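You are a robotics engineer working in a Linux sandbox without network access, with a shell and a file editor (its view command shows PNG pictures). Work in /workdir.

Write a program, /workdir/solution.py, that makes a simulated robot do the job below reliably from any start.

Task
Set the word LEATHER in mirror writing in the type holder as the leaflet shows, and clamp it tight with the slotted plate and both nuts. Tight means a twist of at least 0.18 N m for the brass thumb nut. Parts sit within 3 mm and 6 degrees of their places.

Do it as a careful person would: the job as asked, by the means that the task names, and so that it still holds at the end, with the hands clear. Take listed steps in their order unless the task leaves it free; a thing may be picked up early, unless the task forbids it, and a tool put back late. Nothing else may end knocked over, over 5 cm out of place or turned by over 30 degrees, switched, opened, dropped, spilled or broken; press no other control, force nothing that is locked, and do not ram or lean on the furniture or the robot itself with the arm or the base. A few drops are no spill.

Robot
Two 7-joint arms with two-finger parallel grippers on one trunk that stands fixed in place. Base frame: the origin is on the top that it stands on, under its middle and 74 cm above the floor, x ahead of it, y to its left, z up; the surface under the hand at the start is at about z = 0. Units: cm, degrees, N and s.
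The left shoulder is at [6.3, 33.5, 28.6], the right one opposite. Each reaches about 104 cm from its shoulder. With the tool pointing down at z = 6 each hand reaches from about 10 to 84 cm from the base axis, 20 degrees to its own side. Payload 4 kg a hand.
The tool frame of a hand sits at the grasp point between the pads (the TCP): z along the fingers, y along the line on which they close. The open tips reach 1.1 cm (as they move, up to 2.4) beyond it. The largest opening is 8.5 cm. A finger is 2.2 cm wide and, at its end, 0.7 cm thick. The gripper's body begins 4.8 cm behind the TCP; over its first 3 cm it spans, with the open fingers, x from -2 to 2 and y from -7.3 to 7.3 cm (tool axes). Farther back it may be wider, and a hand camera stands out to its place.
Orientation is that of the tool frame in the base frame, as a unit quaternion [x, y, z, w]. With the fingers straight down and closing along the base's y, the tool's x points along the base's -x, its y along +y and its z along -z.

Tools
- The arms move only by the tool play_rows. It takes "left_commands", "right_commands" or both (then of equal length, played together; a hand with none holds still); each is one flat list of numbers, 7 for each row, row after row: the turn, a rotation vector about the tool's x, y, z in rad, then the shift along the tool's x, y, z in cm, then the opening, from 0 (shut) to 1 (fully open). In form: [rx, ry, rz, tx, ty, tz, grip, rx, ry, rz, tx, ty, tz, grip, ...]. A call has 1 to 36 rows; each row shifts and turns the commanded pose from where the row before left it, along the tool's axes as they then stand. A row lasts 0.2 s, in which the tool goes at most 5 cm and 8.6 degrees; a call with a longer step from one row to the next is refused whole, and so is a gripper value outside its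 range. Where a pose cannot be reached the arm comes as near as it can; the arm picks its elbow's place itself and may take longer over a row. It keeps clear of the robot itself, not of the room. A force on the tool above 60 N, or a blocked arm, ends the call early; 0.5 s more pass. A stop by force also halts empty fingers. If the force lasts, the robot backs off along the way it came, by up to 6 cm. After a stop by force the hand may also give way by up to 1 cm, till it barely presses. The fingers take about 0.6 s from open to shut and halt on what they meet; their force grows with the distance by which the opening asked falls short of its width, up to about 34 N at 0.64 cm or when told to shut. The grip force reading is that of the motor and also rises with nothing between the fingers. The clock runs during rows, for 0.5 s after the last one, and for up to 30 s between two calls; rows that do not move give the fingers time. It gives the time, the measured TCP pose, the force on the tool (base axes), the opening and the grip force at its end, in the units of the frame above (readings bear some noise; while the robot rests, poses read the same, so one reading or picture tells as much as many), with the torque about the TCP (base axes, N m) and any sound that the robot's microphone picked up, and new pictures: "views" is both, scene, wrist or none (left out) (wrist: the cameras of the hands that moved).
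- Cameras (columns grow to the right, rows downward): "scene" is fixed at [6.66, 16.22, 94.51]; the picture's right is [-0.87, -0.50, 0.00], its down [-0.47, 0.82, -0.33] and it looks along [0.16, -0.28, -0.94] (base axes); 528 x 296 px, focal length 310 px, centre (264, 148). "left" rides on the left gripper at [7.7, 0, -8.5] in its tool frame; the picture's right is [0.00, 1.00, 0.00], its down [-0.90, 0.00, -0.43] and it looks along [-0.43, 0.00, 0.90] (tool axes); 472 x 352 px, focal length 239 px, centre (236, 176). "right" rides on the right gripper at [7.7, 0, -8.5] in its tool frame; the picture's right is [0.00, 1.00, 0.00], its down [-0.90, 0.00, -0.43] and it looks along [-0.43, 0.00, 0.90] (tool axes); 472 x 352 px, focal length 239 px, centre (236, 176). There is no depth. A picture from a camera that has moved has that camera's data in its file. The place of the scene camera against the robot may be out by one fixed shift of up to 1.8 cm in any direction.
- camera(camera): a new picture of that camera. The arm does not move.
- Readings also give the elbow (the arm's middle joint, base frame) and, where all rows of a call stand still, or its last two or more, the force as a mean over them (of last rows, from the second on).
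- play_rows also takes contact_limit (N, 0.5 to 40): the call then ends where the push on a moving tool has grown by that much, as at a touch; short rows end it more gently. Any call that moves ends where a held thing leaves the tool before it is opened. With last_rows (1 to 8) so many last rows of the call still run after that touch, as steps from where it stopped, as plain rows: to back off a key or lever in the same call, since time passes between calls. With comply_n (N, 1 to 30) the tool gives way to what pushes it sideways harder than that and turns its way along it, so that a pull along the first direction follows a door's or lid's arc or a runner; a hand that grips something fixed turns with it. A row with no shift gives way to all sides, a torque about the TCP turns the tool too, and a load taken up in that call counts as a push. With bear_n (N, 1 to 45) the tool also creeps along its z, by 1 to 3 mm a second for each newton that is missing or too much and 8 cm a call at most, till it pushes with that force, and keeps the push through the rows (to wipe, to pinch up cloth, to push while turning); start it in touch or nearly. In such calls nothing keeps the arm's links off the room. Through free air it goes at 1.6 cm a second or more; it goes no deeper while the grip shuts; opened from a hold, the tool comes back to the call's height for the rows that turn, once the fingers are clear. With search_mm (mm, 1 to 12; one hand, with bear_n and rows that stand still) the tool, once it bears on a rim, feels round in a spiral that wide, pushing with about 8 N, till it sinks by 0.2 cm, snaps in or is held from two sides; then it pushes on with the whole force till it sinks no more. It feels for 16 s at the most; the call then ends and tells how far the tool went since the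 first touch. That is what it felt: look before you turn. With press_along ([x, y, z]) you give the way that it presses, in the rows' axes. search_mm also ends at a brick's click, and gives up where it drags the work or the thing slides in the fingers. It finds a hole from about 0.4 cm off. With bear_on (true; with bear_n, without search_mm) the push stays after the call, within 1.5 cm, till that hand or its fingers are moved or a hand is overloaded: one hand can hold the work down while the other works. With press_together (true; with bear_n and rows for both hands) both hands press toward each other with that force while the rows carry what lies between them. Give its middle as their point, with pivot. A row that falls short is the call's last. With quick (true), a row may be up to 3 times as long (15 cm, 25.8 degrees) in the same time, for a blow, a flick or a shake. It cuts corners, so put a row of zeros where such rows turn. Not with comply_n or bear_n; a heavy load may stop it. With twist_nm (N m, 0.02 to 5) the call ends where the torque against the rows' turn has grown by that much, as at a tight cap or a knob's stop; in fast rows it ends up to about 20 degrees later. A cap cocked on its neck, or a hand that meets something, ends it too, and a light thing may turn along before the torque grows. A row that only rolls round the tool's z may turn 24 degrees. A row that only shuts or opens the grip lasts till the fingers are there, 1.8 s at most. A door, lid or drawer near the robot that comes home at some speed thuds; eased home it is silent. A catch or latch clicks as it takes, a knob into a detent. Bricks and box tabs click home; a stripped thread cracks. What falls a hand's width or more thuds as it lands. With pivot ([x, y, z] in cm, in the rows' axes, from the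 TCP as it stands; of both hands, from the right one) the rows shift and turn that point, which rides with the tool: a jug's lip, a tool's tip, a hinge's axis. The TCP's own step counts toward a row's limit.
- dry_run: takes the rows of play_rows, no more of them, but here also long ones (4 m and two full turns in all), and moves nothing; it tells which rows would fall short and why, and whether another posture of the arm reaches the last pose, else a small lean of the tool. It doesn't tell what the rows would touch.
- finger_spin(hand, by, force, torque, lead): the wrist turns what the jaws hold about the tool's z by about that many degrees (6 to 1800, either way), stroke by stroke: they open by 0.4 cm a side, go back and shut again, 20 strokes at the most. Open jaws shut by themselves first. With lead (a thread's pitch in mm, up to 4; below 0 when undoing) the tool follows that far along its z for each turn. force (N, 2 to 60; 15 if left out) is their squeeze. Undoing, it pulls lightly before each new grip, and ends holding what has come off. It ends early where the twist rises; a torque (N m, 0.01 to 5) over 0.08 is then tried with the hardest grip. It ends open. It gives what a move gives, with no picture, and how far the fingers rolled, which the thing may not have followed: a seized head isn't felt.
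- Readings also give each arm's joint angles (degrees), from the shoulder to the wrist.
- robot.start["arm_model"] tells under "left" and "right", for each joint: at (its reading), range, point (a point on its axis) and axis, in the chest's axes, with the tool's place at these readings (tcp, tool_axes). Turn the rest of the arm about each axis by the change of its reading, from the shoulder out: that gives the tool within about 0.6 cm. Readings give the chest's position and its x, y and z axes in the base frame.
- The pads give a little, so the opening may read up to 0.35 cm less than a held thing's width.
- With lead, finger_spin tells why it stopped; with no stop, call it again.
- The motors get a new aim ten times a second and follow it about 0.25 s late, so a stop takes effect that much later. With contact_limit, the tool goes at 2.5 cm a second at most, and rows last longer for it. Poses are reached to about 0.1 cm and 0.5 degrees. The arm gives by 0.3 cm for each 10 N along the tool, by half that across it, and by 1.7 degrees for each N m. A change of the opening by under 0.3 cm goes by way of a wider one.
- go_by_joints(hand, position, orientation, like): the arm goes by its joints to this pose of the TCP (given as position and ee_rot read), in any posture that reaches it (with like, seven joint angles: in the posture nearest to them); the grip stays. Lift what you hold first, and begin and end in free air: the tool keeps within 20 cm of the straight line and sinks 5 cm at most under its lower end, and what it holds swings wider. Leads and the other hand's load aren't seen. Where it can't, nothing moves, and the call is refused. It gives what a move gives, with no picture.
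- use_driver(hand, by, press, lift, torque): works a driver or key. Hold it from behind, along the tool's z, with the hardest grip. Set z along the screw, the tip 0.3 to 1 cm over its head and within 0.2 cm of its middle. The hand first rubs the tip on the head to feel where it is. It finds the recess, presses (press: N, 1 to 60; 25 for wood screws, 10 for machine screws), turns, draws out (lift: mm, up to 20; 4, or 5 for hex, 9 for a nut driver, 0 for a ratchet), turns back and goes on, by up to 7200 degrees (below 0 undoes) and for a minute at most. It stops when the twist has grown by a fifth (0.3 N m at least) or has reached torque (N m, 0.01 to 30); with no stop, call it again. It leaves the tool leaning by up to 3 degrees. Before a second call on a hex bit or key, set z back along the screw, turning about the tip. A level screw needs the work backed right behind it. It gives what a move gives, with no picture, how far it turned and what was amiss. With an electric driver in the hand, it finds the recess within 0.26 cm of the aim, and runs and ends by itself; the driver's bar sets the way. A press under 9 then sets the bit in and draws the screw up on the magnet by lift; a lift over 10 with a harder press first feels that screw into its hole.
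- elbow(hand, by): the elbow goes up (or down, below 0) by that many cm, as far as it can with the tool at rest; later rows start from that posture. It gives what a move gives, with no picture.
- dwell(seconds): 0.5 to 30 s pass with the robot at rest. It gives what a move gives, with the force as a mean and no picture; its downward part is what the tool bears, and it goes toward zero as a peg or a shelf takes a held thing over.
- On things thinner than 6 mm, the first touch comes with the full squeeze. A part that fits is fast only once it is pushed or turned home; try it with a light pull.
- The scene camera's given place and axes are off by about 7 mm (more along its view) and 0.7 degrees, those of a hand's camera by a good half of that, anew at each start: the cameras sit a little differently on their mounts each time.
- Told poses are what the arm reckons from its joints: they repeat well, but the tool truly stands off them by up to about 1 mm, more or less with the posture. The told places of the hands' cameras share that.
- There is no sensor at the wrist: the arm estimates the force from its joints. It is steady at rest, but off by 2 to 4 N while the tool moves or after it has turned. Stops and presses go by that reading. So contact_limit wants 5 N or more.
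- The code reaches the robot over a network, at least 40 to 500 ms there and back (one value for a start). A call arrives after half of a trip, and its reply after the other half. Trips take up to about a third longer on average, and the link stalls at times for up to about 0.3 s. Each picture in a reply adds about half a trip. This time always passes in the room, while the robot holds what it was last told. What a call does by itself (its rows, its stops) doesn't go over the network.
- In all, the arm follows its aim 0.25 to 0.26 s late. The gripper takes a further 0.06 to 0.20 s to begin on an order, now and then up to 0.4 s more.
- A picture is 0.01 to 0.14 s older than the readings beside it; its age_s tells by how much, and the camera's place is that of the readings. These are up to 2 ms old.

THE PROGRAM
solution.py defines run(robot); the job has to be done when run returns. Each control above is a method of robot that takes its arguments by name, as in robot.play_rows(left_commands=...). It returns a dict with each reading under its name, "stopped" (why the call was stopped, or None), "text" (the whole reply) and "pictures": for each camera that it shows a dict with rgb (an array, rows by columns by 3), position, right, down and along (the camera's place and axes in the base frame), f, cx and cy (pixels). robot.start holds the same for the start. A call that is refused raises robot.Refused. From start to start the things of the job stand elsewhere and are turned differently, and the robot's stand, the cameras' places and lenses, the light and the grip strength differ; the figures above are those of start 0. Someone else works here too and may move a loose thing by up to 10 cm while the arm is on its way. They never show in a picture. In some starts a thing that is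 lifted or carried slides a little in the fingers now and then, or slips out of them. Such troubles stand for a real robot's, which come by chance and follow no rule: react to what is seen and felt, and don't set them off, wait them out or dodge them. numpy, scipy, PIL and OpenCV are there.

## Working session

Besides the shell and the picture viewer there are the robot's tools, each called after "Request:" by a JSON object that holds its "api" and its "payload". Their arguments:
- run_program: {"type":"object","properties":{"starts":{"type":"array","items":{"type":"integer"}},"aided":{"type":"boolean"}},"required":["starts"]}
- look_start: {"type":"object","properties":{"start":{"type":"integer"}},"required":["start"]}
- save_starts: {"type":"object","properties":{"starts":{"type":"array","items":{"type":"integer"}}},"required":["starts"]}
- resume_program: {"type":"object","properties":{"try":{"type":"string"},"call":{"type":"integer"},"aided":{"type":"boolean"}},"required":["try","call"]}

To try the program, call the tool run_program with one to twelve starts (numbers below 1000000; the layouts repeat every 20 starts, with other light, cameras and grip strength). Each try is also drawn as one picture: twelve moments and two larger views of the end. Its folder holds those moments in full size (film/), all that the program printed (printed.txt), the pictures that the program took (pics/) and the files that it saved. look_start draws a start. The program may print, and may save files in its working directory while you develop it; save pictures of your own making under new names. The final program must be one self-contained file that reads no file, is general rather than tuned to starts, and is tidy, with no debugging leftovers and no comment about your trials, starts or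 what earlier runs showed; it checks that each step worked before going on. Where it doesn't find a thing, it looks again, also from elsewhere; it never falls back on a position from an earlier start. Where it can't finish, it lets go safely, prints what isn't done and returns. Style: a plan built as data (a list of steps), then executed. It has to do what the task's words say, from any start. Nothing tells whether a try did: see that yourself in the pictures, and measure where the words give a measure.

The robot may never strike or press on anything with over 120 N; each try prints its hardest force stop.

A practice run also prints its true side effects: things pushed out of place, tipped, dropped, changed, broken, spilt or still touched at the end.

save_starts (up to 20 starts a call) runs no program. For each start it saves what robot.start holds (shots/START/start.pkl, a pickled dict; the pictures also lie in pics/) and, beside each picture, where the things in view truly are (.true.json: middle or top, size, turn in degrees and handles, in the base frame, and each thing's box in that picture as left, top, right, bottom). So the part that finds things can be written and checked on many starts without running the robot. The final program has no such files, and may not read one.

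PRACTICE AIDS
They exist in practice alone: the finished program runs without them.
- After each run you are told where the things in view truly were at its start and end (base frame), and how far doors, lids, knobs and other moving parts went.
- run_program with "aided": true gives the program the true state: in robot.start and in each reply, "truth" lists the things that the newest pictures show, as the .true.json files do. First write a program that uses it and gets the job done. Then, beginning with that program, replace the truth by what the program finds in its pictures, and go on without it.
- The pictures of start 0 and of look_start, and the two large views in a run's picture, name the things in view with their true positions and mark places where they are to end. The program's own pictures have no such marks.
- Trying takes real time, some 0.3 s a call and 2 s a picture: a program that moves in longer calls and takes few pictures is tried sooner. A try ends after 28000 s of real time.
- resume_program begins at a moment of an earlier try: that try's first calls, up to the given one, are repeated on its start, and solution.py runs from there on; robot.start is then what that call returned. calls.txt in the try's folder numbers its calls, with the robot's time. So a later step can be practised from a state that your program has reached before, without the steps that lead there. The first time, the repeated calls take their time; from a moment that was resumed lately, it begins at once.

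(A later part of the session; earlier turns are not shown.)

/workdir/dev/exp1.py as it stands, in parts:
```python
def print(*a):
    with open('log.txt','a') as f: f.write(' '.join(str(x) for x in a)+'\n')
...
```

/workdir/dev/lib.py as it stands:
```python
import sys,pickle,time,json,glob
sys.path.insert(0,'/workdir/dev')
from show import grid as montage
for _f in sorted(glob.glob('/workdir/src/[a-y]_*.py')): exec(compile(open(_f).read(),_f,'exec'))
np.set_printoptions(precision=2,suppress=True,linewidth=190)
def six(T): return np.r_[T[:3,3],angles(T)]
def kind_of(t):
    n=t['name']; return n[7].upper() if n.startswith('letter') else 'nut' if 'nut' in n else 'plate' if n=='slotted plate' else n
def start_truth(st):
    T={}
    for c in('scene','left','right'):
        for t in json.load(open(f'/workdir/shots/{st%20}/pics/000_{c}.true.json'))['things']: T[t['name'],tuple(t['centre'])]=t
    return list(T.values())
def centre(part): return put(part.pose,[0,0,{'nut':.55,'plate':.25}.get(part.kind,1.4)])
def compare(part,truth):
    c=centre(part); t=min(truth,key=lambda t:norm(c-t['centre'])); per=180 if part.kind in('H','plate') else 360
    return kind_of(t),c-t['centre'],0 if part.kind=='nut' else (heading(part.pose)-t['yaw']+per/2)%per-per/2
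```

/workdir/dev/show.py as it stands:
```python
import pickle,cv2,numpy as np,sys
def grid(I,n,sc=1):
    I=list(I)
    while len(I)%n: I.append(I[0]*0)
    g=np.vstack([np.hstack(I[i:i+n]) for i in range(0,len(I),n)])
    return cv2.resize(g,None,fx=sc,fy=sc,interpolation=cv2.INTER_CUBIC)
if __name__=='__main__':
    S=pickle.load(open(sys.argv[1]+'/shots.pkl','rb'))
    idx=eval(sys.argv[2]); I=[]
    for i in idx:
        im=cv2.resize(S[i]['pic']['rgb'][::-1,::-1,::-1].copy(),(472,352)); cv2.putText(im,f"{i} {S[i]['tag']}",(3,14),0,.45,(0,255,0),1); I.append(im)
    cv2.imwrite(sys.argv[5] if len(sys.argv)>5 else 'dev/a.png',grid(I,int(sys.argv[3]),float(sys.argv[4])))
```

```bash
cd /workdir; ls runs/012_start100; cut -c1-230 runs/012_start100/log.txt | head -150
```

```text
calls.pkl
calls.txt
film
film.png
log.txt
pics
printed.txt
solution.py
  0 STEP raise both arms t 0.00
  2 STEP survey the table t 7.60
  7    truth a typ[29.2, -11.5, 1.4]-95.0/0
 10 find_leaflet [V3 V5 V7 V9] -> Box<53.82 10.12 12.75 y-87.5 t60.0>[20.54 15.5   1.65] (0.2s)
 10 find_holder V3 -> <24.70 3.93 0.00 y-90.3> (0.8s)
 20 calibrated left <25.01 4.41 0.00 y-90.0> [-0.06 -0.53  0.31] [ 0.14  0.39 -0.17]
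 20 find_board V19 [25.01  4.41  0.  ] -> Box<36.52 4.46 0.47 y89.9>[11.2  5.   0.5] (0.3s)
 20 stock [?<39.12 21.25 0.00 y0.0> ?<17.59 -15.58 0.00 y0.0> ?<37.21 -16.11 0.00 y0.0> ?<17.74 -22.22 0.00 y0.0> ?<22.92 -25.63 0.00 y0.0> ?<39.06 -25.63 0.00 y0.0> plate<25.00 21.54 1.25 y10.0 t0.1> ?<35.63 50.59 0.00 y0.0> nut<
 20 STEP set the L type t 67.90
 24  settled  [V21 V23] nut<17.27 -15.96 0.02 y-0.0> -> nut<17.26 -15.98 0.00 y-0.0> (0.0s)
 24 examine  ?<17.59 -15.58 0.00 y0.0> -> nut<17.26 -15.98 0.00 y-0.0> (0.5s)
 28  settled  [V25 V27] L<22.84 -25.76 -0.07 y-75.7> -> L<22.84 -25.75 0.00 y-75.4> (0.1s)
 28 examine  L<22.84 -25.69 0.07 y-75.9> -> L<22.84 -25.75 0.00 y-75.4> (0.4s)
 28 plan_move  L<22.84 -25.75 0.00 y-75.4> Seat(L 4.53) -> [left Grasp(<-0.65 0.00 3.57 y0.0v> w1.8 o3.4 c1.03) <4.53 0.00 1.60 y0.0> True] (0.1s)
 28 > pick  L<22.84 -25.75 0.00 y-75.4> Grasp(<-0.65 0.00 3.57 y0.0v> w1.8 o3.4 c1.03)
 31     truth l typ[22.9, -25.7, 1.4]-76.0/0
 34    truth l typ[22.9, -25.7, 1.4]-76.0/0
 35 load V34 L<0.78 -0.03 3.55 y-0.0v> at <22.92 -25.91 0.06 y-76.2 t0.1> moved 0.13
 36 > insert  Seat(L 4.53) <4.53 0.00 1.60 y0.0>
 39     truth l typ[25.0, 0.4, 6.6]-90.0/0
 40  load V39 L<0.79 -0.02 3.54 y-0.0v> at <25.02 0.16 5.27 y-90.1 t0.2> moved 0.01
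 40  holder [V39] <24.99 4.47 -0.00 y-90.0>
 42  play_rows {'contact_limit': 6} [24.98  0.75  5.13] [0.3 1.2 1.4] 1.79 [head pan, tilt: [1.9, 64.2] stopped in row 9 (left hand): the force on the tool changed by as much as was asked; the c]
 51  settled  [V48 V50] L<24.99 -0.06 1.60 y-90.0> -> L<25.02 0.10 1.57 y-89.6> (0.1s)
 51 examine  L<24.99 -0.06 1.60 y-90.0> -> L<25.02 0.10 1.57 y-89.6> (0.2s)
 51  holder [V48 V50] <25.00 4.41 0.01 y-90.0>
 51  settled  [V48 V50] L<25.00 -0.12 1.61 y-90.0> -> L<25.02 0.09 1.57 y-89.6> (0.1s)
 51 in_seat  Seat(L 4.53) [V48 V50] -> L<4.31 0.02 1.56 y0.4> (0.1s)
 51 STEP set the E type t 120.10
 55  settled  [V52 V54] E<21.82 -11.75 -0.03 y94.8> -> E<21.81 -11.74 0.00 y94.5> (0.1s)
 55 examine  E<21.84 -11.67 -0.05 y94.4> -> E<21.81 -11.74 0.00 y94.5> (0.4s)
 55 plan_move  E<21.81 -11.74 0.00 y94.5> Seat(E 3.27) -> [left Grasp(<-0.60 0.00 3.57 y0.0v> w1.8 o3.4 c0.98) <3.27 0.00 1.60 y0.0> True] (0.1s)
 55 > pick  E<21.81 -11.74 0.00 y94.5> Grasp(<-0.60 0.00 3.57 y0.0v> w1.8 o3.4 c0.98)
 58     truth e typ[21.9, -11.6, 1.4]95.0/0
 61    truth e typ[21.9, -11.6, 1.4]95.0/0
 62 load V61 E<0.60 -0.00 3.58 y0.0v> at <21.86 -11.67 -0.06 y94.5 t0.1> moved 0.01
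 63 > insert  Seat(E 3.27) <3.27 0.00 1.60 y0.0>
 66     truth l typ[25.0, 0.2, 3.0]-90.0/0 e typ[25.1, 1.6, 6.7]-90.0/0
 67  load V66 E<0.60 -0.00 3.58 y0.0v> at <25.07 1.44 5.24 y-89.8 t0.1> moved inf
 67  TROUBLE insert the E has slid in the fingers
 67 > set_down  <13.01 0.41 0.00 y-29.8>
 71  play_rows {'contact_limit': 6} [12.48  0.73  3.43] [ 0.8 -0.9  2. ] 1.79 [head pan, tilt: [1.9, 64.2] stopped in row 9 (left hand): the force on the tool changed by as much as was asked; the c]
 80  settled  [V77 V79] E<13.01 0.41 0.00 y-29.8> -> E<13.03 0.44 0.00 y-29.6> (0.1s)
 80  settled  [V77 V79] E<12.98 0.43 -0.20 y-29.5> -> E<13.03 0.44 0.00 y-29.5> (0.1s)
 80 examine  E<13.01 0.41 0.00 y-29.8> -> E<13.03 0.44 0.00 y-29.5> (0.3s)
 80 plan_move  E<13.03 0.44 0.00 y-29.5> Seat(E 3.27) -> [left Grasp(<-0.60 0.00 3.57 y0.0v> w1.8 o3.4 c0.98) <3.27 0.00 1.60 y0.0> True] (0.5s)
 80 > pick  E<13.03 0.44 0.00 y-29.5> Grasp(<-0.60 0.00 3.57 y0.0v> w1.8 o3.4 c0.98)
 83     truth e typ[13.0, 0.5, 1.4]-30.0/0
 86    truth e typ[13.0, 0.5, 1.4]-30.0/0
 87 load V86 E<0.63 0.00 3.60 y0.0v> at <13.09 0.42 -0.04 y-29.7> moved 0.04
 88 > insert  Seat(E 3.27) <3.27 0.00 1.60 y0.0>
 91     truth l typ[25.0, 0.2, 3.0]-90.0/0 e typ[25.0, 1.6, 6.7]-90.0/0
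 92  load V91 E<0.62 0.00 3.62 y0.0v> at <24.99 1.43 5.24 y-90.1 t0.1> moved 0.02
 92  holder [V91] <24.97 4.38 -0.00 y-90.1>
 94  play_rows {'contact_limit': 6} [25.02  1.74  5.1 ] [-0.6  0.3  3.1] 1.79 [head pan, tilt: [1.9, 64.2] stopped in row 9 (left hand): the force on the tool changed by as much as was asked; the c]
103  settled  [V100 V102] E<24.97 1.11 1.60 y-90.1> -> E<25.04 1.17 1.57 y-90.1> (0.1s)
103 examine  E<24.97 1.11 1.60 y-90.1> -> E<25.04 1.17 1.57 y-90.1> (0.2s)
103  holder [V100 V102] <24.99 4.41 0.00 y-90.0>
103  settled  [V100 V102] E<24.99 1.14 1.60 y-90.0> -> E<25.04 1.18 1.57 y-90.1> (0.1s)
103 in_seat  Seat(E 3.27) [V100 V102] -> E<3.24 0.04 1.57 y-0.1> (0.1s)
103 STEP set the A type t 216.60
107  settled  [V104 V106] A<29.07 -11.57 -0.17 y-94.9> -> A<29.12 -11.62 0.00 y-95.5> (0.1s)
107 examine  A<29.20 -11.58 -0.27 y-95.3> -> A<29.12 -11.62 0.00 y-95.5> (0.3s)
107 plan_move  A<29.12 -11.62 0.00 y-95.5> Seat(A 1.76) -> [left Grasp(<-0.40 0.00 3.57 y180.0v> w1.8 o3.4 c0.81) <1.76 0.00 1.60 y0.0> True] (0.1s)
107 > pick  A<29.12 -11.62 0.00 y-95.5> Grasp(<-0.40 0.00 3.57 y180.0v> w1.8 o3.4 c0.81)
110     truth a typ[29.2, -11.5, 1.4]-95.0/0
113    truth a typ[29.2, -11.5, 1.4]-95.0/0
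114 load V113 A<-0.48 0.01 3.61 y180.0v> at <29.19 -11.61 -0.13 y-94.8 t0.3> moved 0.09
115 > insert  Seat(A 1.76) <1.76 0.00 1.60 y0.0>
118     truth a typ[25.0, 3.0, 6.8]-90.0/0
119  load V118 A<-0.51 0.01 3.63 y180.0v> at <25.01 2.92 5.23 y-90.1 t0.1> moved 0.04
119  holder [V118] <25.02 4.41 -0.00 y-90.0>
121  play_rows {'contact_limit': 6} [24.99  3.13  5.03] [0.4 0.2 1.9] 1.79 [head pan, tilt: [1.9, 64.2] stopped in row 9 (left hand): the force on the tool changed by as much as was asked; the c]
130  settled  [V127 V129] A<25.02 2.65 1.60 y-90.0> -> A<25.05 2.72 1.57 y-90.1> (0.1s)
130 examine  A<25.02 2.65 1.60 y-90.0> -> A<25.05 2.72 1.57 y-90.1> (0.2s)
130  holder [V127 V129] <25.01 4.44 0.00 y-90.0>
130  settled  [V127 V129] A<25.01 2.68 1.60 y-90.0> -> A<25.05 2.72 1.57 y-90.1> (0.1s)
130 in_seat  Seat(A 1.76) [V127 V129] -> A<1.72 0.04 1.56 y-0.1> (0.1s)
130 STEP set the T type t 263.80
134 examine  ?<38.31 -7.09 0.00 y0.0> -> None (0.2s)
138  settled  [V135 V137] T<39.86 21.57 -0.10 y115.7> -> T<39.85 21.56 0.00 y116.0> (0.1s)
138 examine  ?<39.12 21.25 0.00 y0.0> -> T<39.85 21.56 0.00 y116.0> (0.3s)
138 plan_move  T<39.85 21.56 0.00 y116.0> Seat(T 0.20) -> [left Grasp(<-0.55 0.00 3.57 y180.0v> w1.8 o3.4 c0.93) <0.20 0.00 1.60 y0.0> True] (0.0s)
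138 > pick  T<39.85 21.56 0.00 y116.0> Grasp(<-0.55 0.00 3.57 y180.0v> w1.8 o3.4 c0.93)
141     truth t typ[39.8, 21.6, 1.4]116.0/0
144    truth t typ[39.8, 21.6, 1.4]116.0/0
145 load V144 T<-0.55 0.00 3.57 y180.0v> at <39.85 21.50 -0.01 y115.7 t0.3> moved inf
146 > insert  Seat(T 0.20) <0.20 0.00 1.60 y0.0>
149     truth t typ[25.0, 4.5, 6.6]-90.0/1
150  load V149 T<-0.52 -0.03 3.58 y180.0v> at <25.01 4.55 5.23 y-90.1 t0.3> moved 0.04
150  holder [V149] <25.02 4.44 -0.00 y-90.0>
152  play_rows {'contact_limit': 6} [24.99  4.85  5.13] [0.2 0.8 1.3] 1.79 [head pan, tilt: [1.9, 64.2] stopped in row 9 (left hand): the force on the tool changed by as much as was asked; the c]
161  settled  [V158 V160] T<25.02 4.24 1.60 y-90.0> -> T<25.04 4.22 1.56 y-89.8> (0.1s)
161 examine  T<25.02 4.24 1.60 y-90.0> -> T<25.04 4.22 1.56 y-89.8> (0.2s)
161  holder [V158 V160] <25.00 4.41 0.01 y-90.0>
161  settled  [V158 V160] T<25.00 4.21 1.61 y-90.0> -> T<25.04 4.22 1.56 y-89.8> (0.1s)
161 in_seat  Seat(T 0.20) [V158 V160] -> T<0.19 0.04 1.55 y0.2> (0.1s)
161 STEP set the H type t 322.90
165  settled  [V162 V164] H<37.12 -16.18 -0.04 y147.7> -> H<37.14 -16.21 0.00 y147.7> (0.1s)
165 examine  H<37.18 -16.24 -0.15 y147.6> -> H<37.14 -16.21 0.00 y147.7> (0.3s)
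165 plan_move  H<37.14 -16.21 0.00 y147.7> Seat(H -1.31) -> [left Grasp(<0.45 0.00 3.57 y0.0v> w1.8 o3.4 c0.85) <-1.31 0.00 1.60 y180.0> True] (0.0s)
165 > pick  H<37.14 -16.21 0.00 y147.7> Grasp(<0.45 0.00 3.57 y0.0v> w1.8 o3.4 c0.85)
169  TROUBLE pick the H is no longer where it was
175  settled  [V172 V174] H<37.14 -16.21 0.00 y147.7> -> None (0.1s)
175 examine  H<37.14 -16.21 0.00 y147.7> -> None (0.4s)
179  settled  [V176 V178] H<46.61 -15.43 -0.25 y-31.6> -> H<46.54 -15.50 0.00 y-31.8> (0.1s)
179 examine  H<46.49 -15.43 0.03 y-31.5> -> H<46.54 -15.50 0.00 y-31.8> (0.3s)
179 plan_move  H<46.54 -15.50 0.00 y-31.8> Seat(H -1.31) -> [left Grasp(<0.00 0.00 3.57 y-90.0v> w1.6 o3.2 c0.63) <33.01 -15.59 0.00 y-31.8> False] (0.1s)
179 > pick  H<46.54 -15.50 0.00 y-31.8> Grasp(<0.00 0.00 3.57 y-90.0v> w1.6 o3.2 c0.63)
182     truth h typ[46.6, -15.4, 1.4]-32.0/0
186 > set_down  <33.01 -15.59 0.00 y-31.8>
199  settled  [V196 V198] H<33.01 -15.59 0.00 y-31.8> -> H<33.01 -15.58 0.00 y-31.8> (0.1s)
199  settled  [V196 V198] H<33.01 -15.57 -0.12 y148.4> -> H<33.01 -15.58 0.00 y148.2> (0.1s)
199 examine  H<33.01 -15.59 0.00 y-31.8> -> H<33.01 -15.58 0.00 y148.2> (0.4s)
199 plan_move  H<33.01 -15.58 0.00 y148.2> Seat(H -1.31) -> [left Grasp(<0.45 0.00 3.57 y0.0v> w1.8 o3.4 c0.85) <-1.31 0.00 1.60 y180.0> True] (0.1s)
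199 > pick  H<33.01 -15.58 0.00 y148.2> Grasp(<0.45 0.00 3.57 y0.0v> w1.8 o3.4 c0.85)
202     truth h typ[33.1, -15.5, 1.4]-32.0/0
205    truth h typ[33.1, -15.5, 1.4]-32.0/0
206 load V205 H<-0.49 0.01 3.59 y-0.0v> at <33.05 -15.52 -0.06 y148.3 t0.3> moved 0.04
207 > insert  Seat(H -1.31) <-1.31 0.00 1.60 y180.0>
210     truth h typ[25.0, 6.1, 6.7]-90.0/0
211  load V210 H<-0.51 0.00 3.62 y-0.0v> at <25.04 5.99 5.23 y90.0 t0.1> moved 0.03
211  holder [V210] <25.03 4.44 0.00 y-90.0>
213  play_rows {'contact_limit': 6} [25.01  6.25  5.07] [ 0.  -1.  -0.6] 1.79 [head pan, tilt: [1.9, 64.2] stopped in row 9 (left hand): the force on the tool changed by as much as was asked; the c]
222  settled  [V219 V221] H<25.03 5.75 1.60 y90.0> -> H<25.06 5.79 1.55 y89.7> (0.1s)
222 examine  H<25.03 5.75 1.60 y90.0> -> H<25.06 5.79 1.55 y89.7> (0.2s)
222  holder [V219 V221] <25.02 4.45 0.01 y-90.0>
222  settled  [V219 V221] H<25.02 5.76 1.61 y-90.0> -> H<25.06 5.79 1.55 y-90.3> (0.1s)
222 in_seat  Seat(H -1.31) [V219 V221] -> H<-1.34 0.03 1.54 y-0.3> (0.1s)
222 STEP set the E type t 445.90
226  settled  [V223 V225] E<39.00 -25.81 -0.11 y-81.3> -> E<39.01 -25.80 0.00 y-81.1> (0.1s)
226 examine  E<39.06 -25.73 -0.10 y-80.9> -> E<39.01 -25.80 0.00 y-81.1> (0.4s)
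226 plan_move  E<39.01 -25.80 0.00 y-81.1> Seat(E -2.77) -> [left Grasp(<-0.60 0.00 3.57 y0.0v> w1.8 o3.4 c0.98) <-2.77 0.00 1.60 y0.0> True] (0.0s)
226 > pick  E<39.01 -25.80 0.00 y-81.1> Grasp(<-0.60 0.00 3.57 y0.0v> w1.8 o3.4 c0.98)
229     truth e typ[39.0, -25.7, 1.4]-81.0/0
232    truth e typ[39.0, -25.7, 1.4]-81.0/0
233 load V232 E<0.60 -0.00 3.57 y-0.0v> at <39.00 -25.80 0.03 y-81.3 t0.1> moved inf
234 > insert  Seat(E -2.77) <-2.77 0.00 1.60 y0.0>
237     truth e typ[25.0, 7.6, 6.6]-90.0/0
238  load V237 E<0.60 -0.00 3.57 y-0.0v> at <25.02 7.46 5.27 y-90.0 t0.2> moved inf
238  TROUBLE insert the E has slid in the fingers
238 > set_down  <33.01 -13.59 0.00 y-90.0>
251  settled  [V248 V250] E<33.01 -13.59 0.00 y-90.0> -> E<33.04 -13.61 0.00 y-89.8> (0.1s)
251  settled  [V248 V250] E<33.08 -13.67 0.08 y-89.9> -> E<33.04 -13.61 0.00 y-89.8> (0.1s)
251 examine  E<33.01 -13.59 0.00 y-90.0> -> E<33.04 -13.61 0.00 y-89.8> (0.3s)
251 plan_move  E<33.04 -13.61 0.00 y-89.8> Seat(E -2.77) -> [left Grasp(<-0.60 0.00 3.57 y0.0v> w1.8 o3.4 c0.98) <-2.77 0.00 1.60 y0.0> True] (0.0s)
251 > pick  E<33.04 -13.61 0.00 y-89.8> Grasp(<-0.60 0.00 3.57 y0.0v> w1.8 o3.4 c0.98)
254     truth e typ[33.1, -13.5, 1.4]-90.0/0
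257    truth e typ[33.1, -13.5, 1.4]-89.0/0
258 load V257 E<0.52 0.00 3.64 y-0.0v> at <33.10 -13.56 -0.13 y-89.4> moved 0.11
```

View /workdir/runs/012_start100/film.png

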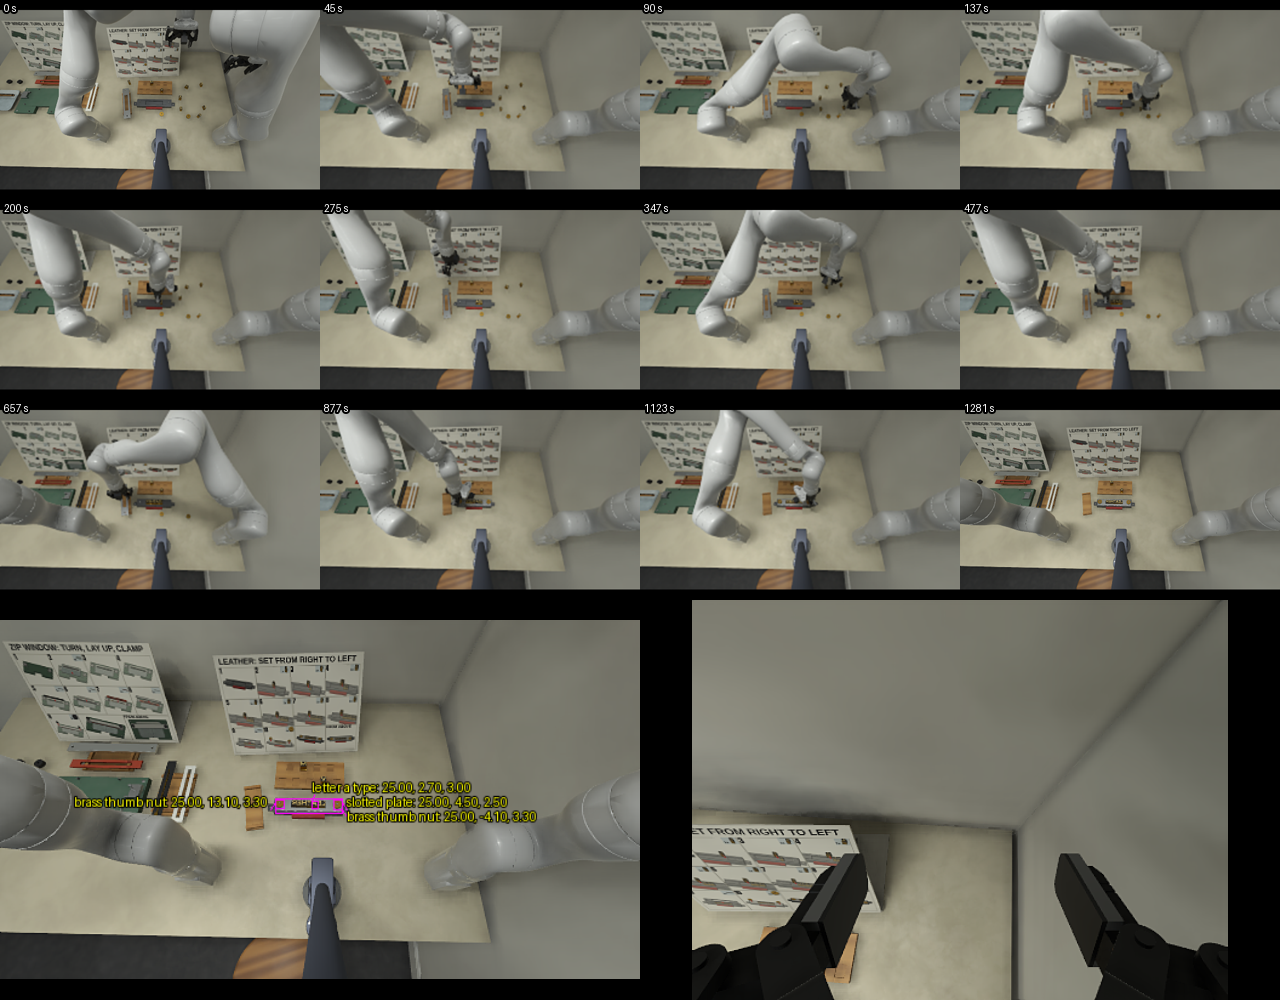

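```bash
cd /workdir
cat > dev/slips.py <<'EOF'
from lib import *
for d in sorted(glob.glob(f'/workdir/runs/{sys.argv[1]}*')):
    start,calls,cams=pickle.load(open(d+'/calls.pkl','rb'))
    print(d); held=None; n=0
    for i,(name,k,r) in enumerate(calls):
        if isinstance(r,str): continue
        h=k.get('hand') or ('left' if 'left_commands' in k else 'right')
        w=r[h+'_grip_width']; cmd=k.get(h+'_commands')
        if held is None and cmd and cmd[-1]==0 and w>.6: held=(i,r['time'],w,r[h+'_grasp_force']); n+=1
        elif held and (name=='finger_spin' or cmd and cmd[-1]>0): print('   ok',held[0],round(r['time']-held[1],1),end=';'); held=None
        elif held and (w<.6 or 'left the' in (r['stopped'] or '')):
            print('\n  SLIP grab',n,held,'call',i,name,'dt',round(calls[i-1][2]['time']-held[1],1),round(r['time']-held[1],1),np.array(calls[i-1][2][h+'_position']),np.array(r[h+'_position']),w,(r['stopped'] or '')[:60],[l for l in r['text'].split('\n') if 'sound' in l or 'heard' in l]); held=None
    print()
EOF
cd dev; python slips.py 012
```

```text
/workdir/runs/012_start100
   ok 33 15.9;   ok 60 30.3;   ok 85 17.4;   ok 112 15.4;   ok 143 23.4;   ok 184 12.5;   ok 204 28.3;   ok 231 22.0;   ok 256 15.1;   ok 285 15.6;   ok 330 18.8;   ok 357 64.2;   ok 385 75.9;
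/workdir/runs/012_start101
   ok 29 31.0;   ok 58 28.8;   ok 87 30.6;   ok 116 13.9;   ok 143 18.8;   ok 169 45.2;   ok 198 33.3;   ok 227 14.0;   ok 258 13.3;   ok 278 54.6;   ok 307 39.1;   ok 336 14.9;   ok 373 18.9;   ok 399 18.1;   ok 424 14.2;   ok 465 24.5;   ok 490 14.4;   ok 525 18.9;   ok 552 63.6;
  SLIP grab 20 (580, 1126.0, 2.4, 42.7) call 591 play_rows dt 21.7 23.0 [30.09 12.99  6.48] [30.04 13.03  8.97] 0.0 stopped in row 3 (left hand): the held thing left the tool;  []

/workdir/runs/012_start102
   ok 44 28.9;   ok 88 16.7;   ok 115 13.0;   ok 135 17.3;
  SLIP grab 5 (162, 381.9, 1.8, 40.9) call 165 play_rows dt 2.9 4.1 [ 43.89 -15.22   5.62] [ 43.97 -15.29   6.5 ] 0.0 stopped in row 3 (left hand): the held thing left the tool;  []
   ok 182 16.7;   ok 209 19.6;   ok 234 18.5;
  SLIP grab 9 (259, 541.7, 1.8, 40.6) call 262 play_rows dt 2.5 4.3 [17.89  1.84  5.57] [17.96  1.86 10.11] 0.0  []
   ok 316 22.6;   ok 378 16.6;   ok 405 21.1;   ok 432 13.4;
  SLIP grab 14 (452, 929.2, 1.8, 40.3) call 456 go_by_joints dt 4.3 7.8 [18.41  1.17 10.08] [23.11  2.07 10.08] 0.0 stopped (left hand): the held thing left the tool; the comma []
   ok 509 18.9;   ok 544 18.5;   ok 567 23.7;   ok 594 64.5;
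  SLIP grab 19 (621, 1296.7, 2.6, 40.7) call 625 go_by_joints dt 4.5 7.5 [ 30.36 -19.45   9.23] [32.6  -1.93  9.36] 0.0 stopped (left hand): the held thing left the tool; the comma []
   ok 642 12.6;   ok 662 70.7;
/workdir/runs/012_start104

  SLIP grab 1 (29, 89.5, 1.8, 32.7) call 32 play_rows dt 2.6 4.3 [13.92 -7.4   5.55] [13.97 -7.38 10.11] 0.0  []

  SLIP grab 2 (53, 129.8, 1.84, 32.3) call 55 play_rows dt 1.4 2.5 [34.38  8.69  5.01] [34.47  8.61  5.56] 0.0 stopped in row 2 (left hand): the held thing left the tool;  []
   ok 80 20.8;   ok 104 23.5;
  SLIP grab 5 (131, 284.8, 1.8, 32.2) call 134 play_rows dt 2.7 3.8 [22.75 -2.62  5.55] [22.76 -2.63  6.39] 0.0 stopped in row 2 (left hand): the held thing left the tool;  []

  SLIP grab 6 (147, 309.8, 1.8, 33.5) call 151 go_by_joints dt 4.2 8.1 [15.47  2.95 10.07] [30.21 -7.8  10.06] 0.0  []

  SLIP grab 7 (164, 345.3, 1.28, 32.9) call 169 play_rows dt 21.9 24.0 [18.05  0.57  9.24] [18.12  0.56  6.58] 0.0 stopped in row 8 (left hand): the held thing left the tool;  []
   ok 278 19.2;   ok 305 18.6;
  SLIP grab 10 (509, 906.7, 1.8, 33.1) call 513 go_by_joints dt 4.2 7.4 [ 32.79 -29.18  10.03] [ 33.62 -22.47  10.27] 0.0 stopped (left hand): the held thing left the tool; the comma []
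   ok 530 11.3;
  SLIP grab 12 (550, 980.9, 1.8, 32.8) call 554 go_by_joints dt 4.4 7.9 [ 39.7  -25.74  10.1 ] [ 35.6  -15.27  10.29] 0.0 stopped (left hand): the held thing left the tool; the comma []
   ok 737 17.0;   ok 763 21.5;
  SLIP grab 15 (788, 1362.0, 1.8, 32.9) call 791 play_rows dt 2.7 3.8 [19.93  1.89  5.58] [19.92  1.9   6.33] 0.0 stopped in row 3 (left hand): the held thing left the tool;  []
   ok 808 14.6;
/workdir/runs/012_start110
   ok 53 21.2;   ok 80 16.9;
  SLIP grab 3 (106, 256.3, 1.8, 43.9) call 109 play_rows dt 2.9 5.5 [ 21.29 -19.87   5.42] [ 21.29 -19.84  12.57] 0.0 stopped in row 6 (left hand): the held thing left the tool;  []
   ok 130 31.1;   ok 158 20.2;   ok 183 16.1;   ok 211 22.5;   ok 237 20.4;   ok 265 19.2;   ok 299 20.3;   ok 322 1.2;   ok 340 64.8;   ok 367 65.3;
/workdir/runs/012_start112

  SLIP grab 1 (40, 131.8, 1.8, 28.6) call 44 go_by_joints dt 4.5 9.9 [23.35 19.07 10.11] [29.96  2.86 10.06] 0.0 stopped (right hand): the held thing left the tool; the comm []
   ok 111 21.0;   ok 131 17.6;   ok 157 13.6;   ok 177 17.3;   ok 204 13.1;   ok 224 19.3;   ok 249 16.1;   ok 275 14.6;   ok 295 16.0;   ok 340 14.3;   ok 360 16.5;   ok 388 24.5;   ok 414 25.4;   ok 448 21.9;   ok 478 65.9;   ok 505 66.0;
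```

```bash
cd /workdir; grep -v -E "^ *[0-9]+  +(settled|holder|load|truth|play_rows)" runs/012_start104/log.txt | cut -c1-200 | head -130
```

```text
  0 STEP raise both arms t 0.00
  2 STEP survey the table t 7.70
 10 find_leaflet [V3 V5 V7 V9] -> Box<61.74 -5.76 12.76 y-89.0 t60.1>[19.71 15.5   1.65] (0.3s)
 10 find_holder V3 -> <30.17 -5.68 0.00 y-90.1> (0.8s)
 20 calibrated left <30.08 -5.46 0.00 y-90.1> [-0.03 -0.21 -0.53] [-0.16 -0.06 -0.06]
 20 find_board V19 [30.08 -5.46  0.  ] -> Box<41.63 -5.50 0.48 y89.8>[11.2  5.   0.5] (0.3s)
 20 stock [?<34.10 23.70 0.00 y0.0> ?<32.87 8.11 0.00 y0.0> ?<49.48 2.78 0.00 y0.0> ?<48.18 -20.15 0.00 y0.0> ?<33.33 -28.69 0.00 y0.0> plate<36.74 14.26 1.23 y0.4> ?<33.48 41.00 0.00 y0.0> V<38.84 -9
 20 STEP set the L type t 68.20
 24 examine  L<13.71 -6.82 -0.30 y80.7> -> L<14.03 -6.83 0.00 y80.1> (0.3s)
 24 plan_move  L<14.03 -6.83 0.00 y80.1> Seat(L 4.53) -> [left Grasp(<-0.65 0.00 3.57 y0.0v> w1.8 o3.4 c1.03) <4.53 0.00 1.60 y0.0> True] (0.1s)
 24 > pick  L<14.03 -6.83 0.00 y80.1> Grasp(<-0.65 0.00 3.57 y0.0v> w1.8 o3.4 c1.03)
 31 load V30 L<0.69 0.10 3.57 y0.0v> at <14.24 -6.77 -0.01 y80.4 t0.2> moved 0.11
 32 > insert  Seat(L 4.53) <4.53 0.00 1.60 y0.0>
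 33  TROUBLE insert the L slipped out of the fingers
 48  fit_fallen [V37 V39 V41 V43 V45 V47] [32.91  8.03  0.91] [L E A T H E R plate nut nut] -> L<31.72 7.61 0.67 y-78.8 t90.5> (0.8s)
 48 examine  ?<32.87 8.11 0.00 y0.0> -> L<31.72 7.61 0.67 y-78.8 t90.5> (1.7s)
 48 plan_move  L<31.72 7.61 0.67 y-78.8 t90.5> Seat(L 4.53) -> [left Grasp(<-2.45 0.00 2.87 y0.0 t55.0v> w1.8 o3.4 c2.24) <16.09 2.56 0.00 y134.9> False] (0.5s)
 48 > pick  L<31.72 7.61 0.67 y-78.8 t90.5> Grasp(<-2.45 0.00 2.87 y0.0 t55.0v> w1.8 o3.4 c2.24)
 55 > set_down  <16.09 2.56 0.00 y134.9>
 56  TROUBLE set_down the L slipped out of the fingers
 63 examine  ?<37.64 1.82 0.70 y0.0> -> None (0.7s)
 75  fit_fallen [V64 V66 V68 V70 V72 V74] [33.04  7.26  0.88] [L E A T H E R plate nut nut] -> L<31.77 7.02 0.77 y-94.3 t91.7> (0.6s)
 75 examine  ?<33.16 7.27 0.00 y0.0> -> L<31.77 7.02 0.77 y-94.3 t91.7> (1.5s)
 75 plan_move  L<31.77 7.02 0.77 y-94.3 t91.7> Seat(L 4.53) -> [left Grasp(<-2.15 0.00 3.27 y0.0 t55.0v> w1.8 o3.4 c2.02) <16.09 2.56 0.00 y132.3> False] (0.4s)
 75 > pick  L<31.77 7.02 0.77 y-94.3 t91.7> Grasp(<-2.15 0.00 3.27 y0.0 t55.0v> w1.8 o3.4 c2.02)
 82 > set_down  <16.09 2.56 0.00 y132.3>
 95 examine  L<16.09 2.56 0.00 y132.3> -> E<16.05 2.66 0.00 y-41.4> (0.5s)
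 99 examine  L<13.36 -6.49 -0.03 y80.9> -> L<13.35 -6.44 0.00 y80.6> (0.3s)
 99 plan_move  L<13.35 -6.44 0.00 y80.6> Seat(L 4.53) -> [left Grasp(<-0.65 0.00 3.57 y0.0v> w1.8 o3.4 c1.03) <4.53 0.00 1.60 y0.0> True] (0.2s)
 99 > pick  L<13.35 -6.44 0.00 y80.6> Grasp(<-0.65 0.00 3.57 y0.0v> w1.8 o3.4 c1.03)
106 load V105 L<0.67 0.09 3.58 y-0.0v> at <13.37 -6.53 -0.07 y80.1 t0.3> moved 0.09
107 > insert  Seat(L 4.53) <4.53 0.00 1.60 y0.0>
122 examine  L<29.93 -9.98 1.60 y-90.3> -> L<29.97 -10.02 1.58 y-89.6> (0.2s)
122 in_seat  Seat(L 4.53) [V119 V121] -> L<4.51 0.01 1.56 y0.5> (0.1s)
122 STEP set the E type t 265.80
126 examine  E<23.25 -2.25 -0.14 y19.3> -> E<23.17 -2.35 0.00 y19.2> (0.3s)
126 plan_move  E<23.17 -2.35 0.00 y19.2> Seat(E 3.27) -> [left Grasp(<-0.60 0.00 3.57 y0.0v> w1.8 o3.4 c0.98) <3.27 0.00 1.60 y0.0> True] (0.1s)
126 > pick  E<23.17 -2.35 0.00 y19.2> Grasp(<-0.60 0.00 3.57 y0.0v> w1.8 o3.4 c0.98)
133 load V132 E<0.64 0.09 3.60 y0.0v> at <23.38 -2.50 0.00 y19.5> moved 0.11
134 > insert  Seat(E 3.27) <3.27 0.00 1.60 y0.0>
135  TROUBLE insert the E slipped out of the fingers
142 examine  E<16.05 2.66 0.00 y-41.4> -> E<16.08 2.51 0.00 y-41.8> (0.4s)
142 plan_move  E<16.08 2.51 0.00 y-41.8> Seat(E 3.27) -> [left Grasp(<-0.60 0.00 3.57 y0.0v> w1.8 o3.4 c0.98) <3.27 0.00 1.60 y0.0> True] (0.1s)
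142 > pick  E<16.08 2.51 0.00 y-41.8> Grasp(<-0.60 0.00 3.57 y0.0v> w1.8 o3.4 c0.98)
149 load V148 E<0.63 0.10 3.59 y-0.0v> at <15.94 2.43 -0.00 y-41.7 t0.1> moved 0.11
150 > insert  Seat(E 3.27) <3.27 0.00 1.60 y0.0>
152  TROUBLE insert the E slipped out of the fingers
159 examine  E<23.39 -3.08 -0.01 y7.3> -> E<23.22 -3.03 0.00 y7.6> (0.5s)
159 plan_move  E<23.22 -3.03 0.00 y7.6> Seat(E 3.27) -> [left Grasp(<-0.00 0.00 4.08 y90.0v> w1.3 o2.9 c0.73) <18.09 0.56 0.00 y7.6> False] (0.5s)
159 > pick  E<23.22 -3.03 0.00 y7.6> Grasp(<-0.00 0.00 4.08 y90.0v> w1.3 o2.9 c0.73)
166 > set_down  <18.09 0.56 0.00 y7.6>
170  TROUBLE set_down the E slipped out of the fingers
177 examine  ?<23.59 -6.69 0.00 y0.0> -> nut<21.39 -7.93 0.00 y0.0> (0.4s)
181 examine  ?<23.50 -6.67 0.00 y0.0> -> nut<21.40 -7.92 0.00 y0.0> (0.4s)
185 examine  ?<23.54 -6.69 0.00 y0.0> -> nut<21.39 -7.90 0.00 y-0.0> (0.3s)
189 examine  ?<23.52 -6.65 0.00 y0.0> -> nut<21.38 -7.88 0.00 y0.0> (0.4s)
193 examine  ?<23.53 -6.67 0.00 y0.0> -> nut<21.40 -7.90 0.00 y-0.0> (0.3s)
197 examine  ?<23.54 -6.67 0.00 y0.0> -> nut<21.39 -7.91 0.00 y-0.0> (0.3s)
201 examine  ?<23.51 -6.66 0.00 y0.0> -> nut<21.38 -7.88 0.00 y-0.0> (0.4s)
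205 examine  ?<23.53 -6.66 0.00 y0.0> -> nut<21.39 -7.88 0.00 y0.0> (0.4s)
209 examine  ?<23.54 -6.66 0.00 y0.0> -> nut<21.39 -7.91 0.00 y-0.0> (0.3s)
213 examine  ?<23.52 -6.68 0.00 y0.0> -> nut<21.41 -7.89 0.00 y-0.0> (0.3s)
217 examine  ?<23.55 -6.65 0.00 y0.0> -> nut<21.38 -7.90 0.00 y-0.0> (0.4s)
221 examine  ?<23.53 -6.67 0.00 y0.0> -> nut<21.39 -7.87 0.00 y0.0> (0.3s)
225 examine  ?<23.54 -6.66 0.00 y0.0> -> nut<21.39 -7.88 0.00 y0.0> (0.4s)
229 examine  ?<23.54 -6.66 0.00 y0.0> -> nut<21.40 -7.86 0.00 y0.0> (0.4s)
233 examine  ?<23.55 -6.66 0.00 y0.0> -> nut<21.41 -7.88 0.00 y-0.0> (0.4s)
237 examine  ?<23.56 -6.65 0.00 y0.0> -> nut<21.41 -7.91 0.00 y-0.0> (0.3s)
241 examine  ?<23.53 -6.67 0.00 y0.0> -> nut<21.39 -7.89 0.00 y-0.0> (0.4s)
245 examine  ?<23.53 -6.65 0.00 y0.0> -> nut<21.40 -7.90 0.00 y-0.0> (0.3s)
249 examine  ?<23.55 -6.67 0.00 y0.0> -> nut<21.41 -7.87 0.00 y0.0> (0.3s)
253 examine  ?<23.54 -6.65 0.00 y0.0> -> nut<21.39 -7.91 0.00 y-0.0> (0.3s)
261 stock [?<48.18 -20.15 0.00 y0.0> ?<33.33 -28.69 0.00 y0.0> plate<36.74 14.26 1.23 y0.4> ?<33.48 41.00 0.00 y0.0> V<38.84 -9.94 0.38 y-89.8> H<32.87 -23.23 -0.12 y173.9> A<49.48 2.47 -0.11 y-163.2>
265 examine  ?<37.45 1.36 0.70 y0.0> -> None (0.3s)
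269 examine  ?<23.52 -6.69 0.00 y0.0> -> nut<21.27 -7.87 0.00 y-0.0> (0.3s)
273 examine  E<18.07 0.57 0.03 y7.6> -> E<18.08 0.54 0.00 y7.6> (0.3s)
273 plan_move  E<18.08 0.54 0.00 y7.6> Seat(E 3.27) -> [left Grasp(<-0.60 0.00 3.57 y0.0v> w1.8 o3.4 c0.98) <3.27 0.00 1.60 y0.0> True] (0.0s)
273 > pick  E<18.08 0.54 0.00 y7.6> Grasp(<-0.60 0.00 3.57 y0.0v> w1.8 o3.4 c0.98)
280 load V279 E<0.62 0.10 3.60 y0.0v> at <18.14 0.33 -0.03 y7.5 t0.1> moved 0.10
281 > insert  Seat(E 3.27) <3.27 0.00 1.60 y0.0>
296 examine  E<29.95 -8.74 1.61 y-90.2> -> E<29.98 -8.71 1.60 y-90.1> (0.3s)
296 in_seat  Seat(E 3.27) [V293 V295] -> E<3.19 0.01 1.59 y0.0> (0.1s)
296 STEP set the A type t 574.90
300 examine  A<49.48 2.47 -0.11 y-163.2> -> A<49.31 2.43 0.00 y-162.5> (0.3s)
300 plan_move  A<49.31 2.43 0.00 y-162.5> Seat(A 1.76) -> [left Grasp(<-0.40 0.00 3.57 y0.0v> w1.8 o3.4 c0.81) <1.76 0.00 1.60 y0.0> True] (0.0s)
300 > pick  A<49.31 2.43 0.00 y-162.5> Grasp(<-0.40 0.00 3.57 y0.0v> w1.8 o3.4 c0.81)
307 load V306 A<0.42 0.10 3.58 y0.0v> at <49.22 2.62 0.03 y-162.9> moved 0.10
308 > insert  Seat(A 1.76) <1.76 0.00 1.60 y0.0>
322 examine  A<29.92 -7.23 1.61 y-90.2> -> A<29.91 -7.28 1.63 y-89.6> (0.4s)
322 in_seat  Seat(A 1.76) [V319 V321] -> A<1.79 -0.06 1.61 y0.5> (0.1s)
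322 STEP set the T type t 621.40
326 examine  ?<23.48 -6.78 0.00 y0.0> -> nut<21.27 -8.01 0.00 y-0.0> (0.3s)
330 examine  ?<23.56 -6.91 0.00 y0.0> -> nut<21.26 -8.02 0.00 y0.0> (0.3s)
334 examine  ?<23.52 -6.88 0.00 y0.0> -> nut<21.25 -8.02 0.00 y-0.0> (0.3s)
338 examine  ?<23.53 -6.89 0.00 y0.0> -> nut<21.26 -8.01 0.00 y-0.0> (0.3s)
342 examine  ?<23.53 -6.90 0.00 y0.0> -> nut<21.26 -8.01 0.00 y-0.0> (0.3s)
346 examine  ?<23.54 -6.89 0.00 y0.0> -> nut<21.28 -8.03 0.00 y0.0> (0.3s)
350 examine  ?<23.54 -6.90 0.00 y0.0> -> nut<21.27 -8.01 0.00 y-0.0> (0.3s)
354 examine  ?<23.54 -6.90 0.00 y0.0> -> nut<21.26 -8.00 0.00 y-0.0> (0.3s)
358 examine  ?<23.54 -6.88 0.00 y0.0> -> nut<21.26 -8.02 0.00 y-0.0> (0.3s)
362 examine  ?<23.54 -6.92 0.00 y0.0> -> nut<21.25 -8.01 0.00 y-0.0> (0.3s)
366 examine  ?<23.54 -6.91 0.00 y0.0> -> nut<21.26 -8.01 0.00 y-0.0> (0.3s)
370 examine  ?<23.55 -6.93 0.00 y0.0> -> nut<21.25 -8.02 0.00 y-0.0> (0.3s)
374 examine  ?<23.53 -6.91 0.00 y0.0> -> nut<21.26 -8.00 0.00 y-0.0> (0.3s)
378 examine  ?<23.54 -6.91 0.00 y0.0> -> nut<21.28 -8.03 0.00 y0.0> (0.3s)
382 examine  ?<23.52 -6.89 0.00 y0.0> -> nut<21.25 -7.99 0.00 y-0.0> (0.3s)
386 examine  ?<23.55 -6.90 0.00 y0.0> -> nut<21.28 -8.02 0.00 y0.0> (0.3s)
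390 examine  ?<23.54 -6.90 0.00 y0.0> -> nut<21.24 -8.03 0.00 y-0.0> (0.3s)
394 examine  ?<23.51 -6.88 0.00 y0.0> -> nut<21.27 -8.02 0.00 y-0.0> (0.3s)
398 examine  ?<23.53 -6.88 0.00 y0.0> -> nut<21.28 -8.01 0.00 y-0.0> (0.3s)
402 examine  ?<23.56 -6.92 0.00 y0.0> -> nut<21.27 -8.00 0.00 y0.0> (0.3s)
410 stock [?<48.18 -20.15 0.00 y0.0> ?<33.33 -28.69 0.00 y0.0> plate<36.74 14.26 1.23 y0.4> ?<33.48 41.00 0.00 y0.0> V<38.84 -9.94 0.38 y-89.8> H<32.87 -23.23 -0.12 y173.9> M<44.28 -3.40 0.48 y-90.4> 
414 examine  ?<37.66 -0.07 0.70 y0.0> -> None (0.4s)
418 examine  ?<37.30 -4.10 0.70 y0.0> -> None (0.3s)
422 examine  ?<23.56 -6.89 0.00 y0.0> -> nut<21.28 -7.87 0.00 y-0.0> (0.3s)
426 examine  ?<23.48 -6.78 0.00 y0.0> -> nut<21.28 -7.87 0.00 y-0.0> (0.3s)
430 examine  ?<23.50 -6.78 0.00 y0.0> -> nut<21.29 -7.88 0.00 y0.0> (0.3s)
434 examine  ?<23.50 -6.82 0.00 y0.0> -> nut<21.30 -7.88 0.00 y-0.0> (0.3s)
438 examine  ?<23.51 -6.80 0.00 y0.0> -> nut<21.28 -7.87 0.00 y0.0> (0.3s)
442 examine  ?<23.49 -6.78 0.00 y0.0> -> nut<21.28 -7.87 0.00 y-0.0> (0.3s)
446 examine  ?<23.49 -6.78 0.00 y0.0> -> nut<21.29 -7.87 0.00 y-0.0> (0.3s)
450 examine  ?<23.49 -6.79 0.00 y0.0> -> nut<21.28 -7.87 0.00 y-0.0> (0.3s)
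454 examine  ?<23.49 -6.78 0.00 y0.0> -> nut<21.29 -7.88 0.00 y-0.0> (0.3s)
458 examine  ?<23.51 -6.80 0.00 y0.0> -> nut<21.29 -7.87 0.00 y-0.0> (0.3s)
462 examine  ?<23.50 -6.79 0.00 y0.0> -> nut<21.26 -7.87 0.00 y-0.0> (0.3s)
466 examine  ?<23.47 -6.79 0.00 y0.0> -> nut<21.28 -7.87 0.00 y0.0> (0.3s)
470 examine  ?<23.50 -6.79 0.00 y0.0> -> nut<21.29 -7.87 0.00 y-0.0> (0.3s)
474 examine  ?<23.48 -6.80 0.00 y0.0> -> nut<21.27 -7.87 0.00 y-0.0> (0.3s)
478 examine  ?<23.49 -6.77 0.00 y0.0> -> nut<21.29 -7.87 0.00 y-0.0> (0.3s)
482 examine  ?<23.50 -6.78 0.00 y0.0> -> nut<21.28 -7.87 0.00 y-0.0> (0.3s)
```

```bash
cd /workdir; sed -i 's/head pan, tilt: \[[^]]*\] //' runs/012_*/log.txt; grep -E "calibrated" runs/012_start101/log.txt; awk '$1>=30 && $1<=46 || $1>=116 && $1<=127 || $1>=575 && $1<=602' runs/012_start101/log.txt | cut -c1-330
```

```text
 20 calibrated left <30.03 4.54 0.00 y-89.9> [ 1.  -0.2 -1.3] [ 0.36 -0.15 -0.4 ]
364  calibrated right <29.93 4.50 0.00 y-90.0> [ 0.14 -0.1  -0.38] [-0.18 -0.34  0.07]
 30    truth l typ[41.0, -15.9, 1.4]-82.0/0
 31 load V30 L<0.69 -0.01 3.57 y-0.0v> at <41.03 -15.89 -0.04 y-82.3> moved 0.05
 32 > insert  Seat(L 4.53) <4.53 0.00 1.60 y0.0>
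 35     truth l typ[30.0, 0.5, 6.3]-90.0/0
 36  load V35 L<0.70 -0.02 3.57 y-0.0v> at <30.03 0.49 4.89 y-89.6 t0.1> moved 0.01
 36  holder [V35] <30.05 4.54 -0.00 y-89.9>
 39  play_rows {'bear_n': 8, 'search_mm': 3} [29.89  0.53  5.51] [ 0.3 -0.3 -0.3] 1.80 [the left tool went since the first touch: [-0.15, -0.01, 0.03] stopped in row 2 (left hand): it sank and bears again, or is held from two sides; the comm]
 40  TROUBLE insert the L does not go in
 40 > set_down  <22.03 4.52 0.00 y-89.3>
 44  play_rows {'contact_limit': 6} [22.03  5.19  3.87] [ 1.  -0.8  0.8] 1.80 [stopped in row 6 (left hand): the force on the tool changed by as much as was asked; the c]
117    truth l typ[21.9, 4.8, 1.4]-90.0/0
118 load V117 L<0.52 -0.01 3.59 y-0.0v> at <21.98 4.83 -0.15 y-89.5 t0.2> moved 0.13
119 > insert  Seat(L 4.53) <4.53 0.00 1.60 y0.0>
122     truth l typ[30.0, 0.5, 6.3]-90.0/0
123  load V122 L<0.52 -0.01 3.61 y-0.0v> at <30.06 0.49 4.84 y-90.0 t0.2> moved 0.01
123  holder [V122] <30.05 4.57 -0.00 y-89.9>
575  settled  [V572 V574] nut<21.42 -25.27 0.03 y-0.0> -> nut<21.42 -25.27 0.00 y-0.0> (0.0s)
575 examine  nut<21.39 -25.27 0.01 y-0.0> -> nut<21.42 -25.27 0.00 y-0.0> (0.5s)
575 plan_move  nut<21.42 -25.27 0.00 y-0.0> Seat(nut -8.60) -> [left Grasp(<0.00 0.00 2.74 y0.0v> w2.5 o4.1 c1.65) <-8.60 0.00 3.37 y45.0> True] (0.2s)
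575 > pick  nut<21.42 -25.27 0.00 y-0.0> Grasp(<0.00 0.00 2.74 y0.0v> w2.5 o4.1 c1.65)
578     truth brass[21.3, -25.3, 0.6]107.0/0
581    truth brass[21.3, -25.2, 0.6]113.0/1
582 load V581 nut<0.06 -0.02 2.74 y0.0v> at <21.35 -25.23 0.05 y0.1 t0.4> moved 0.06
583 > insert  Seat(nut -8.60) <-8.60 0.00 3.37 y45.0>
586     truth brass[29.8, 13.3, 5.4]68.0/0
587  load V586 nut<0.06 -0.02 2.74 y0.0v> at <29.87 13.27 4.86 y-44.6 t0.1> moved 0.00
587  holder [V586] <30.03 4.54 -0.00 y-89.8>
589  play_rows {'contact_limit': 6} [30.1  13.01  6.51] [ 0.4 -1.4  0.8] 2.40 [stopped in row 9 (left hand): the force on the tool changed by as much as was asked; the c]
590  play_rows {'bear_n': 8, 'search_mm': 3} [30.09 12.99  6.48] [0.1 0.4 1.1] 2.40 [the left tool went since the first touch: [-0.01, -0.02, -0.02] stopped in row 2 (left hand): it sank and bears again, or is held from two sides; the comm]
591  TROUBLE insert the nut does not go in
591 > set_down  <20.04 -3.48 0.00 y-44.6>
591  play_rows {} [30.04 13.03  8.97] [ 0.9  0.6 -0.3] 0.00 [stopped in row 3 (left hand): the held thing left the tool; the commanded pose is now the ]
592  TROUBLE set_down the nut slipped out of the fingers
599 examine  ?<43.01 -7.15 0.70 y0.0> -> None (0.2s)
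599 examine  ?<36.53 50.66 0.00 y0.0> -> None (0.4s)
599 examine  ?<30.70 50.45 0.00 y0.0> -> None (0.4s)
```

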